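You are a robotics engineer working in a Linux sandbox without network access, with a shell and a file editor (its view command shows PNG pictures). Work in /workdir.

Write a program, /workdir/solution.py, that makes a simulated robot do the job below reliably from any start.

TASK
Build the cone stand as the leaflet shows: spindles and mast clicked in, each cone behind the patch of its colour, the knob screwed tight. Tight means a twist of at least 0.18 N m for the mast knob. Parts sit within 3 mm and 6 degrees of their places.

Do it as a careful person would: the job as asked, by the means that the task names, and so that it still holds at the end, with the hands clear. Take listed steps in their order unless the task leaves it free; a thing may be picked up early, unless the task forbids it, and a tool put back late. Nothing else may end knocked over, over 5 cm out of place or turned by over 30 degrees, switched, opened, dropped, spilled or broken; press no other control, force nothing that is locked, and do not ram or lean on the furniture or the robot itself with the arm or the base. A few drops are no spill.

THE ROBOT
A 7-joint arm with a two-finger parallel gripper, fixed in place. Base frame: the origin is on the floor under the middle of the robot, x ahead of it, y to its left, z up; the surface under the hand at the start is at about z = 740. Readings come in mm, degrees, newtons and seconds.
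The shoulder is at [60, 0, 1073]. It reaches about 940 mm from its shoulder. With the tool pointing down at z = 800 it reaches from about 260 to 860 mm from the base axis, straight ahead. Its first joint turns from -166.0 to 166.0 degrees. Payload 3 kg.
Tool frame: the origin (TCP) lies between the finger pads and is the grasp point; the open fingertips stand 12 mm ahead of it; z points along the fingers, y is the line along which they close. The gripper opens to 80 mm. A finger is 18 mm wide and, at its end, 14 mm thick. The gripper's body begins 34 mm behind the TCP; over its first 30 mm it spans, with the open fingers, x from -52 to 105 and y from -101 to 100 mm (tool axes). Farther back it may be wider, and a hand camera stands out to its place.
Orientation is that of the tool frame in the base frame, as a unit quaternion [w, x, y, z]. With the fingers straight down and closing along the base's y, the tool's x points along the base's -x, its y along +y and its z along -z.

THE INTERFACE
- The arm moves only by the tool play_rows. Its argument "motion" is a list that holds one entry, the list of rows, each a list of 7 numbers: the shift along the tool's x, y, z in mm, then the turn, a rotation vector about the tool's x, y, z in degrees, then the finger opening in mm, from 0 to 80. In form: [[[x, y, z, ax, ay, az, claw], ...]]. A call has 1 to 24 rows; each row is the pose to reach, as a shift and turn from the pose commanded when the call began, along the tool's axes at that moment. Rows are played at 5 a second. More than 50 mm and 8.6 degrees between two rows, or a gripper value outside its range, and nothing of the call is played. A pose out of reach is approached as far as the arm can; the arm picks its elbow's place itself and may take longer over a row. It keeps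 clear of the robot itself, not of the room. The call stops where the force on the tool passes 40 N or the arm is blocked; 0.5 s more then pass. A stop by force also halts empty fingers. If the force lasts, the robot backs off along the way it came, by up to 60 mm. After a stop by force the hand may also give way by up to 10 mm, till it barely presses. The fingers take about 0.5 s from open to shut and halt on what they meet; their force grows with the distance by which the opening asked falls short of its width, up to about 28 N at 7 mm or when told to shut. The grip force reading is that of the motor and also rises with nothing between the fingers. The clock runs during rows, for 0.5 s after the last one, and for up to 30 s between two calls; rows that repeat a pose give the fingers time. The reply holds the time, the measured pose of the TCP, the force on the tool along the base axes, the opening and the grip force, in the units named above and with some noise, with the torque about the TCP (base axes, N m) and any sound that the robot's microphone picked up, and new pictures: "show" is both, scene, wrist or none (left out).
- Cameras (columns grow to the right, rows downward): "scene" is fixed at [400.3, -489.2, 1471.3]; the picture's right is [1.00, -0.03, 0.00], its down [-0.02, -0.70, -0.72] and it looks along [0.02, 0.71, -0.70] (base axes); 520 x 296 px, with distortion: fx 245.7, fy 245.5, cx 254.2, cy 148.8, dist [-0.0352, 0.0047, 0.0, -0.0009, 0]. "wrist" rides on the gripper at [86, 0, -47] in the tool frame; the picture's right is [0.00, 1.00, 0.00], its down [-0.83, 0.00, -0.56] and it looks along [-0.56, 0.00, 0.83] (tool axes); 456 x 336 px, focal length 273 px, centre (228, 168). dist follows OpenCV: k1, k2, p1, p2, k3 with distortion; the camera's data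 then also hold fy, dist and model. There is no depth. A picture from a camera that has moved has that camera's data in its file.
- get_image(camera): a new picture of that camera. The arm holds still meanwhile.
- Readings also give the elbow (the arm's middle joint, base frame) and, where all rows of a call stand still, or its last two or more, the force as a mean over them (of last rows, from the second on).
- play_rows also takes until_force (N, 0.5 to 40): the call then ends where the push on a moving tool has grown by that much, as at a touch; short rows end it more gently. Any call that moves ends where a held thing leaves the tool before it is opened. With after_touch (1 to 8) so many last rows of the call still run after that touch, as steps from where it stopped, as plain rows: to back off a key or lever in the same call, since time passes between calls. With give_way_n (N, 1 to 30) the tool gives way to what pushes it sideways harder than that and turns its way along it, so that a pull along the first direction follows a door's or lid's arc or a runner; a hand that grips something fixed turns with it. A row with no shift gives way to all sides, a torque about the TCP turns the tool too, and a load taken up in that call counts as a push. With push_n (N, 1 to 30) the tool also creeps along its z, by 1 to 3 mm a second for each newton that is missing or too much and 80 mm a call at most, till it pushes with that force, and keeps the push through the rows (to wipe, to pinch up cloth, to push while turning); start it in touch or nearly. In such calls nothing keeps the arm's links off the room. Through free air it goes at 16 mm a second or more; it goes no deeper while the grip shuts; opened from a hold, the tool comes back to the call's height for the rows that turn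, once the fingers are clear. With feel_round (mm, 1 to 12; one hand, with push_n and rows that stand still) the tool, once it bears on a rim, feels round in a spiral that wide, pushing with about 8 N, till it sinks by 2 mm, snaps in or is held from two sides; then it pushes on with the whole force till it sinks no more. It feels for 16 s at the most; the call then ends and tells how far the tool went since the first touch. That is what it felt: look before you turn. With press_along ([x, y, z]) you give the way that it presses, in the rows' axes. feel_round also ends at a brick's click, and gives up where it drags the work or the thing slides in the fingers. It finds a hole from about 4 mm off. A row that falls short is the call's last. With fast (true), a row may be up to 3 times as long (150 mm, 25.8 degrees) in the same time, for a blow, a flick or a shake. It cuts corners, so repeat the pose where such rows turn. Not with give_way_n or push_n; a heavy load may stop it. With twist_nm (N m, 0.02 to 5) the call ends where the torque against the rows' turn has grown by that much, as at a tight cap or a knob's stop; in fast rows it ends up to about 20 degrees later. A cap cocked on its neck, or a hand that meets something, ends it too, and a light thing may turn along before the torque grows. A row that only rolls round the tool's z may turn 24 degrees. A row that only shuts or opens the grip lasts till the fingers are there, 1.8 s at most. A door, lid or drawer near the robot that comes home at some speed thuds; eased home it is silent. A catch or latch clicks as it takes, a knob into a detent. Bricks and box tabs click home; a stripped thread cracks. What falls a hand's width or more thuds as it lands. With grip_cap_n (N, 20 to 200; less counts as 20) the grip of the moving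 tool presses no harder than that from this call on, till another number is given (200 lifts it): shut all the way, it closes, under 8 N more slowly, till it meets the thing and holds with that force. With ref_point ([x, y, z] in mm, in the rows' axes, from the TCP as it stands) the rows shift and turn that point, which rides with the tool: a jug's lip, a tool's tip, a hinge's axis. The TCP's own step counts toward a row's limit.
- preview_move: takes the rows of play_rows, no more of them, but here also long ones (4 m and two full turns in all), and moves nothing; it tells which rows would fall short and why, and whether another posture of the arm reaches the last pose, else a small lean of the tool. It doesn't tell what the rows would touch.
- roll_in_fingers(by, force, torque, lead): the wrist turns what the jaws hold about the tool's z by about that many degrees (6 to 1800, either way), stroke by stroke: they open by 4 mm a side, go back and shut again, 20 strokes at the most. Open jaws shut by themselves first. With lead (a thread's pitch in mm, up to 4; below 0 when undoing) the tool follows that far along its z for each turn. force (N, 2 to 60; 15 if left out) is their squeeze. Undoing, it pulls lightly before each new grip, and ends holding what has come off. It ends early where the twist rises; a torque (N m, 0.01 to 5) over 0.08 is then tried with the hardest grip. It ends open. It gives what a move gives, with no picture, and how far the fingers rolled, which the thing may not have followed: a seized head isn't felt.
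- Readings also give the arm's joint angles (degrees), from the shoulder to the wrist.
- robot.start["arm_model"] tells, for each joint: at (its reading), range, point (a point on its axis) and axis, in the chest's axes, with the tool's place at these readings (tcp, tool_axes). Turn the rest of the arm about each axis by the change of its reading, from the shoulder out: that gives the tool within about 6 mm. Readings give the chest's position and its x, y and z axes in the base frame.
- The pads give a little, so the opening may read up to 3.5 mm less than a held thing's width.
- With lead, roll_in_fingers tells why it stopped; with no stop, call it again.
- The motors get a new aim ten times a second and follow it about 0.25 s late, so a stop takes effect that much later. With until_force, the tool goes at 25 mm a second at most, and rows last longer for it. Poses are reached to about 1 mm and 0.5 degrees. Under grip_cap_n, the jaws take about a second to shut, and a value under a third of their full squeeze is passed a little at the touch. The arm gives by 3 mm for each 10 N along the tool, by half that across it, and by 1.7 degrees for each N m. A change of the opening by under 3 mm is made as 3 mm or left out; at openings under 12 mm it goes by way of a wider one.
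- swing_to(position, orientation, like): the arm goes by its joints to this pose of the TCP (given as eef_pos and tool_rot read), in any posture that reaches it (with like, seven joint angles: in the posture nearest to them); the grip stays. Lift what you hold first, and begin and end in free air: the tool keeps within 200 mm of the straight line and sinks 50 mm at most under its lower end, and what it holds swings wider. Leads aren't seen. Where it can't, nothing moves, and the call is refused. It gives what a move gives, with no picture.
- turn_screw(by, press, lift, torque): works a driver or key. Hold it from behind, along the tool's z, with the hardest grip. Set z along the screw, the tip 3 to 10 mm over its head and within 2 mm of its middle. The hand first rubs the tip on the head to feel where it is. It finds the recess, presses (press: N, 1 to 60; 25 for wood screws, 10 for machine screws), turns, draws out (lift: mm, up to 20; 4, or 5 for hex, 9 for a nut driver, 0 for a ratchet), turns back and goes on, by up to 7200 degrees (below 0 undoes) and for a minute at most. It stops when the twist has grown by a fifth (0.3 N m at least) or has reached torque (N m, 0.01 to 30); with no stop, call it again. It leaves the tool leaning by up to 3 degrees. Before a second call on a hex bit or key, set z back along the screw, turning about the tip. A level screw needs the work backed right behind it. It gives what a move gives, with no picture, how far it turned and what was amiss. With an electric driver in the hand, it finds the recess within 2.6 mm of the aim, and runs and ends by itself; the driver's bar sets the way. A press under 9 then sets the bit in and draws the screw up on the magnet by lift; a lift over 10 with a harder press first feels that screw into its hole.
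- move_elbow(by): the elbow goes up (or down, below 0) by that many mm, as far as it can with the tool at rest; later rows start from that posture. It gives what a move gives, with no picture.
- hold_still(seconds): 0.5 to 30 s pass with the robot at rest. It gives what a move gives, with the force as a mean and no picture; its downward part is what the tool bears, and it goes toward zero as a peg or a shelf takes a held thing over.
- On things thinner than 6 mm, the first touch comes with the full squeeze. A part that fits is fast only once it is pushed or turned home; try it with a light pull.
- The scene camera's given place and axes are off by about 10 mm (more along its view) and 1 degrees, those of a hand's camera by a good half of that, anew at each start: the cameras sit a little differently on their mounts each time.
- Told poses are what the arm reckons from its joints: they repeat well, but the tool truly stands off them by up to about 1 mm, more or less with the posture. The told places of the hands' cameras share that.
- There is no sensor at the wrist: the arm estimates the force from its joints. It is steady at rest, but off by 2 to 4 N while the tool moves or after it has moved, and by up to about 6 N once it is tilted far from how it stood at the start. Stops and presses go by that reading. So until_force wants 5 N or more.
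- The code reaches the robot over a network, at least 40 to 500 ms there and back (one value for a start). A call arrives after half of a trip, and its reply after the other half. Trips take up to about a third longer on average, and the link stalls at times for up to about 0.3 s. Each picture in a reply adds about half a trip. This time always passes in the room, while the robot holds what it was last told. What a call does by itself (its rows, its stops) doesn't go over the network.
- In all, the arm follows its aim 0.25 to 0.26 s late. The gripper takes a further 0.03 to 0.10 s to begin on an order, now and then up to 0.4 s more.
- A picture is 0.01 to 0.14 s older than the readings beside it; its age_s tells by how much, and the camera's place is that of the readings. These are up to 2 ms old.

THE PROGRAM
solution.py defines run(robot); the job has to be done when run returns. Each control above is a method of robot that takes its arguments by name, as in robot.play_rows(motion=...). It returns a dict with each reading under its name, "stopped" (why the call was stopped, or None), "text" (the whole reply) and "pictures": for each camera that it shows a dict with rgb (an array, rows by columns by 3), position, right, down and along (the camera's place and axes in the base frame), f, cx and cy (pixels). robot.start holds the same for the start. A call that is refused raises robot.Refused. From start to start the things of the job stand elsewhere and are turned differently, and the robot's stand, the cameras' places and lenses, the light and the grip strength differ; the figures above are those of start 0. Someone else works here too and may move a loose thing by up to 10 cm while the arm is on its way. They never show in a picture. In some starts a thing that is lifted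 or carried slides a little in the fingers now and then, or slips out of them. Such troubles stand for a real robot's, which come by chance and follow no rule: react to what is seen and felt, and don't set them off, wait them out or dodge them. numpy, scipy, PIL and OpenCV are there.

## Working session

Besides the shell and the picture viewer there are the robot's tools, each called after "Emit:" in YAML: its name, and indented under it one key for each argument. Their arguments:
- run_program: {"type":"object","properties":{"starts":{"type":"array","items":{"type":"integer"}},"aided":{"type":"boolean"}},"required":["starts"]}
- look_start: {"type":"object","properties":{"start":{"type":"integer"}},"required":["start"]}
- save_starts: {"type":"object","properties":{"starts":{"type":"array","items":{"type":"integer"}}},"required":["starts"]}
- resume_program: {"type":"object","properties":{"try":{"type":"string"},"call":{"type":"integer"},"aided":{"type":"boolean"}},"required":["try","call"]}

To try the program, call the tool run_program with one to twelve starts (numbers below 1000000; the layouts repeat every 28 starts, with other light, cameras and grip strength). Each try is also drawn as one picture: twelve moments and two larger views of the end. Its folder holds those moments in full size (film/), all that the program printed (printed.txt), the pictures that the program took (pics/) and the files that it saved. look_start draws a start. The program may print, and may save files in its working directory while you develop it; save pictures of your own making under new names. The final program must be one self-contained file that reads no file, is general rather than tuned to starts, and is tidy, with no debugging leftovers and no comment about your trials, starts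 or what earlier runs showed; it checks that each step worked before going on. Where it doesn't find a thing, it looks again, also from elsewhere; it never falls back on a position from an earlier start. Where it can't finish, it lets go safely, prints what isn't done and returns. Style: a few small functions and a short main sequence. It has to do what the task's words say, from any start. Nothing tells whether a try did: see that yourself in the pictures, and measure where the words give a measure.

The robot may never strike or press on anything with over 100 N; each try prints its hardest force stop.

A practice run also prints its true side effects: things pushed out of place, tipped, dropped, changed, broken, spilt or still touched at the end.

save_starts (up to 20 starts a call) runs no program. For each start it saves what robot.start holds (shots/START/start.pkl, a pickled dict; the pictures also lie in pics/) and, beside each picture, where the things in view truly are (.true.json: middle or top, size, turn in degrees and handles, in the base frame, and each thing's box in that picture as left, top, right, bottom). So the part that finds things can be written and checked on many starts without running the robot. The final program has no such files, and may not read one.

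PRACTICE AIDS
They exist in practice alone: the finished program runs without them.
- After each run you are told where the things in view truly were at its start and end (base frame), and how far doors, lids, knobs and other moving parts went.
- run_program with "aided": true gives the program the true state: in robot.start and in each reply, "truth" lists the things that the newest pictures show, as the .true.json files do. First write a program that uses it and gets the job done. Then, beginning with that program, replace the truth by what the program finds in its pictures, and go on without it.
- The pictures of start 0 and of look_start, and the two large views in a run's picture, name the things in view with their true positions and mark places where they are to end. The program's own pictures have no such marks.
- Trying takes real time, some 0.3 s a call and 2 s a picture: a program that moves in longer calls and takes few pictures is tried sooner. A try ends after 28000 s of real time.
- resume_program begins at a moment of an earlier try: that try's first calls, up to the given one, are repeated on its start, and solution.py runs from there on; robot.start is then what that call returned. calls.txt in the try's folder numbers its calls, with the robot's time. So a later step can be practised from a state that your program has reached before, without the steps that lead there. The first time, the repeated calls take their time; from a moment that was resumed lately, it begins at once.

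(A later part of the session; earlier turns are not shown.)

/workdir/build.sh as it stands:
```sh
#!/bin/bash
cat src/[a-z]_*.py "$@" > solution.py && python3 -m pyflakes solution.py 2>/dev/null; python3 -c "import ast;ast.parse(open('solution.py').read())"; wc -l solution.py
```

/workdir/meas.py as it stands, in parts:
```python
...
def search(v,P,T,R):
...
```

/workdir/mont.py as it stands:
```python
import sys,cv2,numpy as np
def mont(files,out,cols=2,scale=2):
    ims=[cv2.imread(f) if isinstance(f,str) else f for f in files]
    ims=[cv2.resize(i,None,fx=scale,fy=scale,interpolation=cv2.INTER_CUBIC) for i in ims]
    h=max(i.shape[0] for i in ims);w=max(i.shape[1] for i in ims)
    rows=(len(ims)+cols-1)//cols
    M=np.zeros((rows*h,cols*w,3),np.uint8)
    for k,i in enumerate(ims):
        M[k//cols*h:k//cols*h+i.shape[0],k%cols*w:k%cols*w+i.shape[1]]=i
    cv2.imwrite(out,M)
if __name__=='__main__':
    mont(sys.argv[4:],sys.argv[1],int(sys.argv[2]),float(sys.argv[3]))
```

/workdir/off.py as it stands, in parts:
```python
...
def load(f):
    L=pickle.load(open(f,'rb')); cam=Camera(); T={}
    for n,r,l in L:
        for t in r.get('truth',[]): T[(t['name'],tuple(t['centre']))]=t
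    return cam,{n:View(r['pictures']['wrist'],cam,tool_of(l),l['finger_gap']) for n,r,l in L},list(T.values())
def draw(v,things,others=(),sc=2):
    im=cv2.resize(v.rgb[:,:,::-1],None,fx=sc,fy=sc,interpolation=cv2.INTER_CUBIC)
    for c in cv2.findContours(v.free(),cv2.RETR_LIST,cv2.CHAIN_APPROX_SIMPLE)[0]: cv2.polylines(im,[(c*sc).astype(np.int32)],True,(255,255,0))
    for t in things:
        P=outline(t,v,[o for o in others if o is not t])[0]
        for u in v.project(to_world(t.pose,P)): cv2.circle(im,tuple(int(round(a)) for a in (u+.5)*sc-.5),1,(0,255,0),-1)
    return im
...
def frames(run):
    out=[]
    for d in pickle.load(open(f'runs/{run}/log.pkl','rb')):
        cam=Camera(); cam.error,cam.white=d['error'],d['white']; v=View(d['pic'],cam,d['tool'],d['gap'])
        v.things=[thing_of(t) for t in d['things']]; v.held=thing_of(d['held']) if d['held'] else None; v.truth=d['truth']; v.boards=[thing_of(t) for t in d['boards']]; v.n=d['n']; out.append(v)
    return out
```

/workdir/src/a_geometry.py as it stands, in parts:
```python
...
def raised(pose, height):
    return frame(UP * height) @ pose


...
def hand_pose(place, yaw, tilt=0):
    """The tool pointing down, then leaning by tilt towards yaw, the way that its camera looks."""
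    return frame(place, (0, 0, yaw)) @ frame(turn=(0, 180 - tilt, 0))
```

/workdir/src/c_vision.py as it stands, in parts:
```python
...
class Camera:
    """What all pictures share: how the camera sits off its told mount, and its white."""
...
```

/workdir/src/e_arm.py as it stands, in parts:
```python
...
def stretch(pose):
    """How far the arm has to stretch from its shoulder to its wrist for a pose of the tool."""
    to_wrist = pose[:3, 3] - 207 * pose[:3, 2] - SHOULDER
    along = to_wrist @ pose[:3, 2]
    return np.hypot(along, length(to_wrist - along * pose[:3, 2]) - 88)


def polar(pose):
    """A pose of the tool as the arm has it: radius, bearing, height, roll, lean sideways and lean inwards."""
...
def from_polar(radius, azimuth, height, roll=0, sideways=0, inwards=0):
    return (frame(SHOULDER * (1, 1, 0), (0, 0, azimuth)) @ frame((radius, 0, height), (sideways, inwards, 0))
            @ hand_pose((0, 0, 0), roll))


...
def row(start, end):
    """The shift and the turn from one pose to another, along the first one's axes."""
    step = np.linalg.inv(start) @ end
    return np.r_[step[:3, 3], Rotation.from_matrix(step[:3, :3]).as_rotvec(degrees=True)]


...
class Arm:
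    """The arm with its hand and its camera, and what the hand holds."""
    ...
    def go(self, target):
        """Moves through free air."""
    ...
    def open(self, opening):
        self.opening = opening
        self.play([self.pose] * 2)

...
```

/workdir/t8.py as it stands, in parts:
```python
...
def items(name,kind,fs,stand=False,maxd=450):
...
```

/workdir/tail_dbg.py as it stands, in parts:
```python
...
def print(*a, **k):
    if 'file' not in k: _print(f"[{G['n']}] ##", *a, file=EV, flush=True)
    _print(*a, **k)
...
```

```bash
cd /workdir && OMP_NUM_THREADS=1 python3 - <<'E'
from off import *
ims=[]
for run,ks in (('015_start3',[70,72,74]),('015_start6',[70,73,75]),('015_start9',[28,35,37])):
    F=frames(run)
    for k in ks:
        v=F[k]; T=v.things+([v.held] if v.held else [])
        im=draw(v,[t for t in T if t.kind.name=='base' or t is v.held],T); cv2.putText(im,run[4:]+' '+str(k),(8,30),0,1,(0,0,255),2); ims.append(im)
mont(ims,'v/a.png',3,.6)
E
```

```text
(no output)
```

View /workdir/v/a.png

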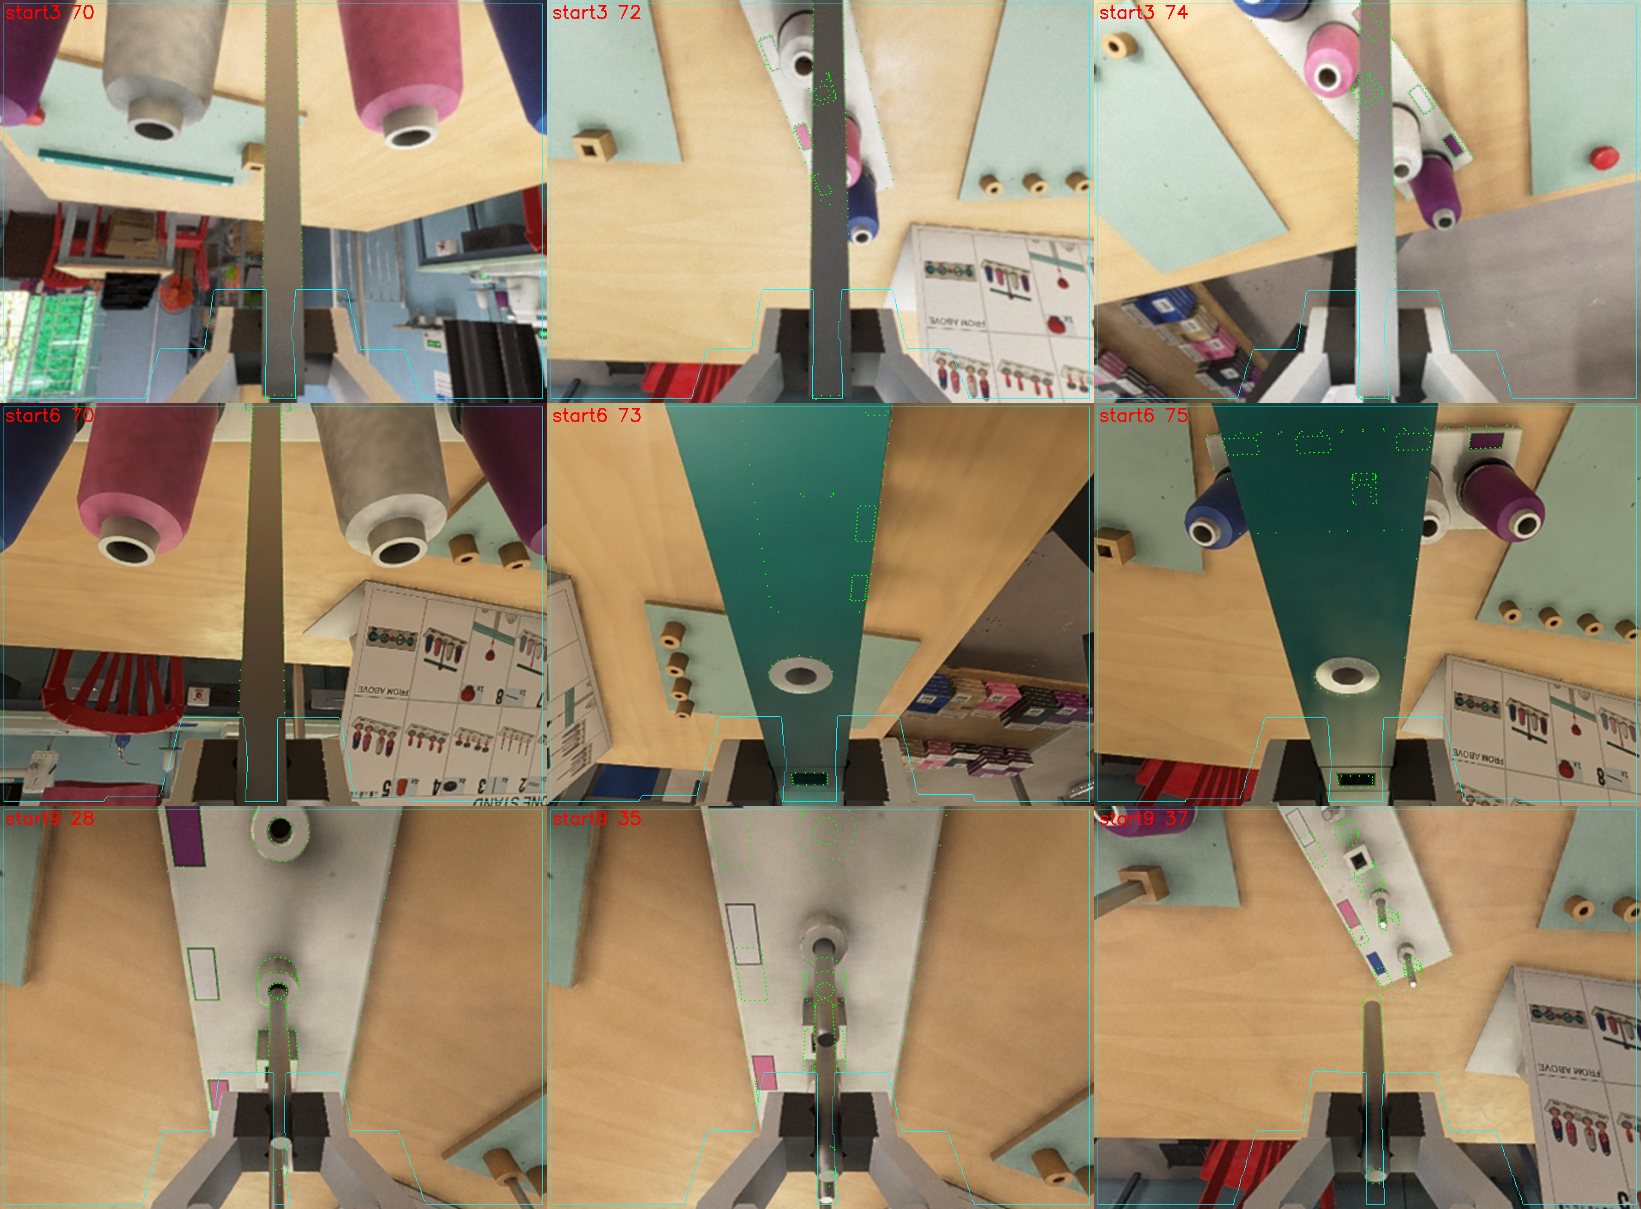

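```bash
cd /workdir && cat > t16.py <<'E'
import pickle,glob,sys,numpy as np
np.set_printoptions(precision=0,suppress=True)
for run in sys.argv[1:]:
    L=pickle.load(open(f'{run}/log.pkl','rb')); seen={}
    print('==',run)
    for k,d in enumerate(L):
        for t in d['truth'] or []:
            c=np.array(t['centre']); n=t['name']
            if d['held'] and np.linalg.norm(c-d['tool'][:3,3])<130: continue
            P=seen.setdefault(n,[])
            if not any(np.linalg.norm(c-p)<4 for p in P):
                P.append(c)
                base=[x for x in d['truth'] if x['name']=='cone stand base']
                if k>3 and c[2]<845 and len(P)>(4 if n in('spindle','cone dish','cone holder','overlock cone') else 1) and not any(abs(c[2]-z)<2 for z in (794,774,790,823)): print(k,d['n'],d['tag'],n,c,t['tilt'])
E
python3 t16.py runs/014* runs/015*; cat runs/015_start9/calls.txt | sed -n '112,132p' | cut -c1-150; python3 -c "
import pickle;d=pickle.load(open('/workdir/shots/0/start.pkl','rb'));print(d['arm_model'])"
```

```text
== runs/014_start1
51 276 holder cone holder [595. 408. 752.] 95
66 369 holder cone holder [434. 448. 760.] 95
== runs/014_start20
== runs/015_start10
== runs/015_start2
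55 314 holder cone holder [559. 369. 752.] 95
== runs/015_start3
== runs/015_start5
== runs/015_start6
== runs/015_start9
30 136 spindle cone stand base [668. 279. 760.] 0
112 214.4 s play_rows
113 219.5 s play_rows
114 220.8 s play_rows
115 223.8 s play_rows
116 225.1 s play_rows
117 226.1 s play_rows
118 227.2 s play_rows
119 228.2 s play_rows
120 229.3 s play_rows
121 230.3 s play_rows
122 231.3 s play_rows
123 234.2 s play_rows
124 241.0 s play_rows
125 242.0 s play_rows
126 243.0 s play_rows
127 244.0 s play_rows
128 245.0 s play_rows
129 246.1 s play_rows
130 247.2 s play_rows
131 248.7 s play_rows
132 249.9 s play_rows
{'at': [35.78, -19.03, 1.88, 139.31, 0.71, 59.7, 37.17], 'range': [[-164.0, 164.0], [-99.0, 99.0], [-164.0, 164.0], [6.0, 174.0], [-164.0, 164.0], [-33.0, 179.0], [-209.0, 119.0]], 'point': [[60.0, 0.0, 0.0], [60.0, 0.0, 0.0], [-23.6, -60.2, 298.7], [38.1, -12.5, 325.6], [334.7, 213.9, 203.2], [334.7, 213.9, 203.2], [404.8, 267.2, 96.2]], 'axis': [[0.0, 0.0, 1.0], [-0.5847, 0.8113, 0.0], [-0.2645, -0.1906, 0.9453], [-0.6095, 0.7927, -0.0107], [0.6878, 0.522, -0.5044], [-0.6045, 0.7966, 0.0], [0.0002, 0.0002, -1.0]], 'slides': [False, False, False, False, False, False, False], 'tcp': [404.9, 267.2, -3.8], 'tool_axes': [[-1.0, -0.0005, -0.0002], [-0.0005, 1.0, 0.0001], [0.0002, 0.0002, -1.0]]}
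```

```bash
cd /workdir && cat > t17.py <<'E'
import pickle,glob,sys,json,numpy as np,re
np.set_printoptions(precision=0,suppress=True)
for run in sys.argv[1:]:
    s=int(run.split('start')[1]); L=pickle.load(open(f'{run}/log.pkl','rb'))
    if isinstance(L[0],tuple): T=[t for n,r,l in L for t in r.get('truth',[])]
    else: T=[t for d in L[:22] for t in d['truth'] or []]
    S=[]
    for f in glob.glob(f'shots/{s}/pics/*.true.json'):
        j=json.load(open(f)); S+= j if isinstance(j,list) else j.get('things',[])
    out=set()
    for a in S:
        c=[np.linalg.norm(np.array(t['centre'])-a['centre']) for t in T if t['name']==a['name']]
        if c and min(c)>2: out.add((a['name'],round(min(c))))
    print(run,len(S),out)
E
python3 t17.py runs/011* runs/012* runs/014* runs/015*
```

```text
runs/011_start14 32 set()
runs/011_start16 32 set()
runs/011_start17 32 set()
runs/011_start20 32 set()
runs/011_start22 32 set()
runs/011_start4 32 set()Traceback (most recent call last):
  File "/workdir/t17.py", line 4, in <module>
    s=int(run.split('start')[1]); L=pickle.load(open(f'{run}/log.pkl','rb'))
                                                ~~~~^^^^^^^^^^^^^^^^^^^^^^^
FileNotFoundError: [Errno 2] No such file or directory: 'runs/011_start7/log.pkl'
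```

```bash
cd /workdir && python3 t17.py $(ls runs/01[1245]*/log.pkl | sed 's/.log.pkl//') | grep -v 'set()'; echo done; grep -h -c 'left the tool' runs/00*/printed.txt | tr '\n' ' '
```

```text
done
0 0 0 0 0 0 
```

```bash
cd /workdir && cat > tail_prev.py <<'E'


import pickle
def run(robot):
    arm = Arm(robot, Camera()); az = 30
    arm.go(from_polar(600, az, 1100, 45)); out = []
    for r in (450, 550, 650, 750, 820):
        for z in (790, 870):
            for lean in (20, 35, 50, 65, 80, 95):
                for d in range(-135, 181, 45):
                    for cam in (1, -1):
                        T = from_polar(r, az, z) @ np.eye(4)
                        T = hand_pose(T[:3, 3], az + d + (0 if cam > 0 else 180), cam * lean)
                        if stretch(T) > 715: continue
                        poses = [from_polar(*v) for v in np.linspace(polar(arm.pose), polar(raised(T, 60)), 9)[1:]] + [T]
                        try:
                            rep = robot.preview_move(motion=[[[*map(float, row(arm.pose, p)), 80.] for p in poses]])
                        except robot.Refused as e:
                            rep = {'refused': str(e)}
                        out.append((r, z, lean, d, cam, T, {k: v for k, v in rep.items() if k != 'pictures'}))
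    pickle.dump(out, open('prev.pkl', 'wb')); print(len(out), arm.reply['joint angles'])
E
./build.sh tail_prev.py
```

```text
1170 solution.py
```

Emit:
run_program:
  starts: [1]

```text
start 1: the program ran to its end; ended at 108 s after 705 calls; force stops 0; side effects: none; picture: runs/016_start1/film.png
truly, at the start (base frame, mm): cone stand base middle [607.0, 258.0, 760.0], turned -118.0 degrees; cone dish middle [211.0, 527.0, 750.0], turned 40.0 degrees; cone holder middle [412.0, 550.0, 765.0], turned -139.0 degrees; overlock cone middle [743.0, 153.0, 798.0], turned -43.0 degrees; cone dish middle [255.0, 357.0, 752.0], turned 101.0 degrees; cone holder middle [360.0, 535.0, 765.0], turned -132.0 degrees; overlock cone middle [675.0, 80.0, 798.0], turned -43.0 degrees; cone dish middle [299.0, 504.0, 752.0], turned -45.0 degrees; cone holder middle [242.0, 463.0, 765.0], turned -150.0 degrees; overlock cone middle [809.0, 92.0, 798.0], turned -43.0 degrees; cone dish middle [382.0, 350.0, 750.0], turned 45.0 degrees; cone holder middle [467.0, 488.0, 765.0], turned -7.0 degrees; overlock cone middle [756.0, 30.0, 798.0], turned 82.0 degrees; thread guide bar middle [827.0, 0.0, 754.0], turned 47.0 degrees; square mast middle [826.0, 176.0, 840.0], turned -43.0 degrees; mast knob middle [659.0, -5.0, 758.0], turned -43.0 degrees
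truly, at the end (base frame, mm): cone stand base middle [607.0, 258.0, 760.0], turned -118.0 degrees; cone dish middle [211.0, 527.0, 750.0], turned 40.0 degrees; cone holder middle [412.0, 550.0, 765.0], turned -139.0 degrees; overlock cone middle [743.0, 153.0, 798.0], turned -43.0 degrees; cone dish middle [255.0, 357.0, 752.0], turned 101.0 degrees; cone holder middle [360.0, 535.0, 765.0], turned -132.0 degrees; overlock cone middle [675.0, 80.0, 798.0], turned -43.0 degrees; cone dish middle [299.0, 504.0, 752.0], turned -45.0 degrees; cone holder middle [242.0, 463.0, 765.0], turned -150.0 degrees; overlock cone middle [809.0, 92.0, 798.0], turned -43.0 degrees; cone dish middle [382.0, 350.0, 750.0], turned 45.0 degrees; cone holder middle [467.0, 488.0, 765.0], turned -7.0 degrees; overlock cone middle [756.0, 30.0, 798.0], turned 82.0 degrees; thread guide bar middle [827.0, 0.0, 754.0], turned 47.0 degrees; spindle middle [375.0, 636.0, 788.0], turned -45.0 degrees; spindle middle [415.0, 596.0, 788.0], turned -45.0 degrees
704 [30.8, 7.9, -0.8, 104.2, -0.1, 67.8, -45.2]
```

```bash
cd /workdir && cat > t18.py <<'E'
from off import *
P=pickle.load(open('runs/016_start1/prev.pkl','rb'))
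print(P[0][6]); print([p[6] for p in P if p[6].get('would fall short')][40])
import collections,re
def code(rep):
    t=str(rep.get('would fall short') or rep.get('refused') or '')
    if not t or t.startswith('no') or t=='[]': return '.'
    m=re.search(r'joint (\d)',t)
    return m.group(1) if m else 'S' if 'stretched' in t else 'R' if 'robot' in t or 'itself' in t else '?'
D={p[:5]:code(p[6]) for p in P}
for z in (790,870):
  print('z',z,' cols: dir -135..180, each (cam down, cam up)')
  for lean in (20,35,50,65,80,95):
    print(lean,' | '.join(' '.join(''.join(D.get((r,z,lean,d,c),' ') for c in (1,-1)) for d in range(-135,181,45)) for r in (450,550,650,750,820)))
E
python3 t18.py
```

```text
{'stopped': None, 'text': 'every row is in reach', 'every row is in reach': ''}
{'stopped': None, 'text': 'would fall short: row 8, 9 (row 8: joint 2, 5 at its end (1 is at the shoulder); short by 7.0 mm and 86.0 degrees; another posture of the arm reaches the last pose)', 'would fall short': 'row 8, 9 (row 8: joint 2, 5 at its end (1 is at the shoulder); short by 7.0 mm and 86.0 degrees; another posture of the arm reaches the last pose)'}
z 790  cols: dir -135..180, each (cam down, cam up)
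20 .. .. .. .. .. .. .. .. | .. .. .. .. .. .. .. .. | .. .. .. .. .. .. .. .. |    .. .. .. .. ..       |       .. .. ..         
35 .. .. .. .. .. .. .. .. | .. .. .. .. .. .. .. .. | .. .. .. .. .. .. .. .. |    .. .. .. .. ..       |       .. .. .2         
50 .. .. .. 55 .. .. .. .. | .. .. .. .. .. .. .. .. | S. .. .. .. .. .. ..    |    .. .. .. .2 ..       |       .. .. .2         
65 .. .. .. 56 .. .. .. .. | .. .. .. 55 .. .. .. .. |    .. .. 55 .. ..       |    .. .. 55 .6 ..       |       .. .5 .2         
80 .. .. .. 55 .5 .. .. .. | .. .. 2. 55 .5 .. ..    |    .. 2. 55 .2 ..       |       2. 55 .2          |       .. 55 .2         
95 .. .. 5. 55 .5 .. .. .. |    .. 2. 55 .5 ..       |    .. 5. 55 .5 ..       |       5. 55 .5          |       2. 55 .5         
z 870  cols: dir -135..180, each (cam down, cam up)
20 .. .. .. .. .. .. .. .. | .. .. .. .. .. .. .. .. | .. .. .. .. .. .. .. .. |    .. .. .. .. ..       |       .. .. ..         
35 .. .. .. .. .. .. .. .. | .. .. .. .. .. .. .. .. | .. .. .. .. .. .. .. .. |    .. .. .. .. ..       |       .. .. ..         
50 .. .. .. .. .. .. .. .. | .. .. .. .. .. .. .. .. | S. .. .. .. .. .. ..    |    .. .. .. .. ..       |       .. .. .2         
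65 .. .. .. 55 .. .. .. .. | .. .. .. 55 .. .. .. .. |    .. .. 22 .. ..       |    .. .. .. .5 ..       |       .. .. .2         
80 .. .. 5. 55 .2 .. .. .. | .. .. .. 55 .2 .. ..    |    .. .. 55 .. ..       |    .. .. 55 .5 ..       |       .. 55 .6         
95 .. .. 5. 55 .5 .. .. .. | S. .. 5. 55 .2 .. ..    |    .. 2. 55 .2 ..       |       5. 55 .2          |       5. 55 .5         
```

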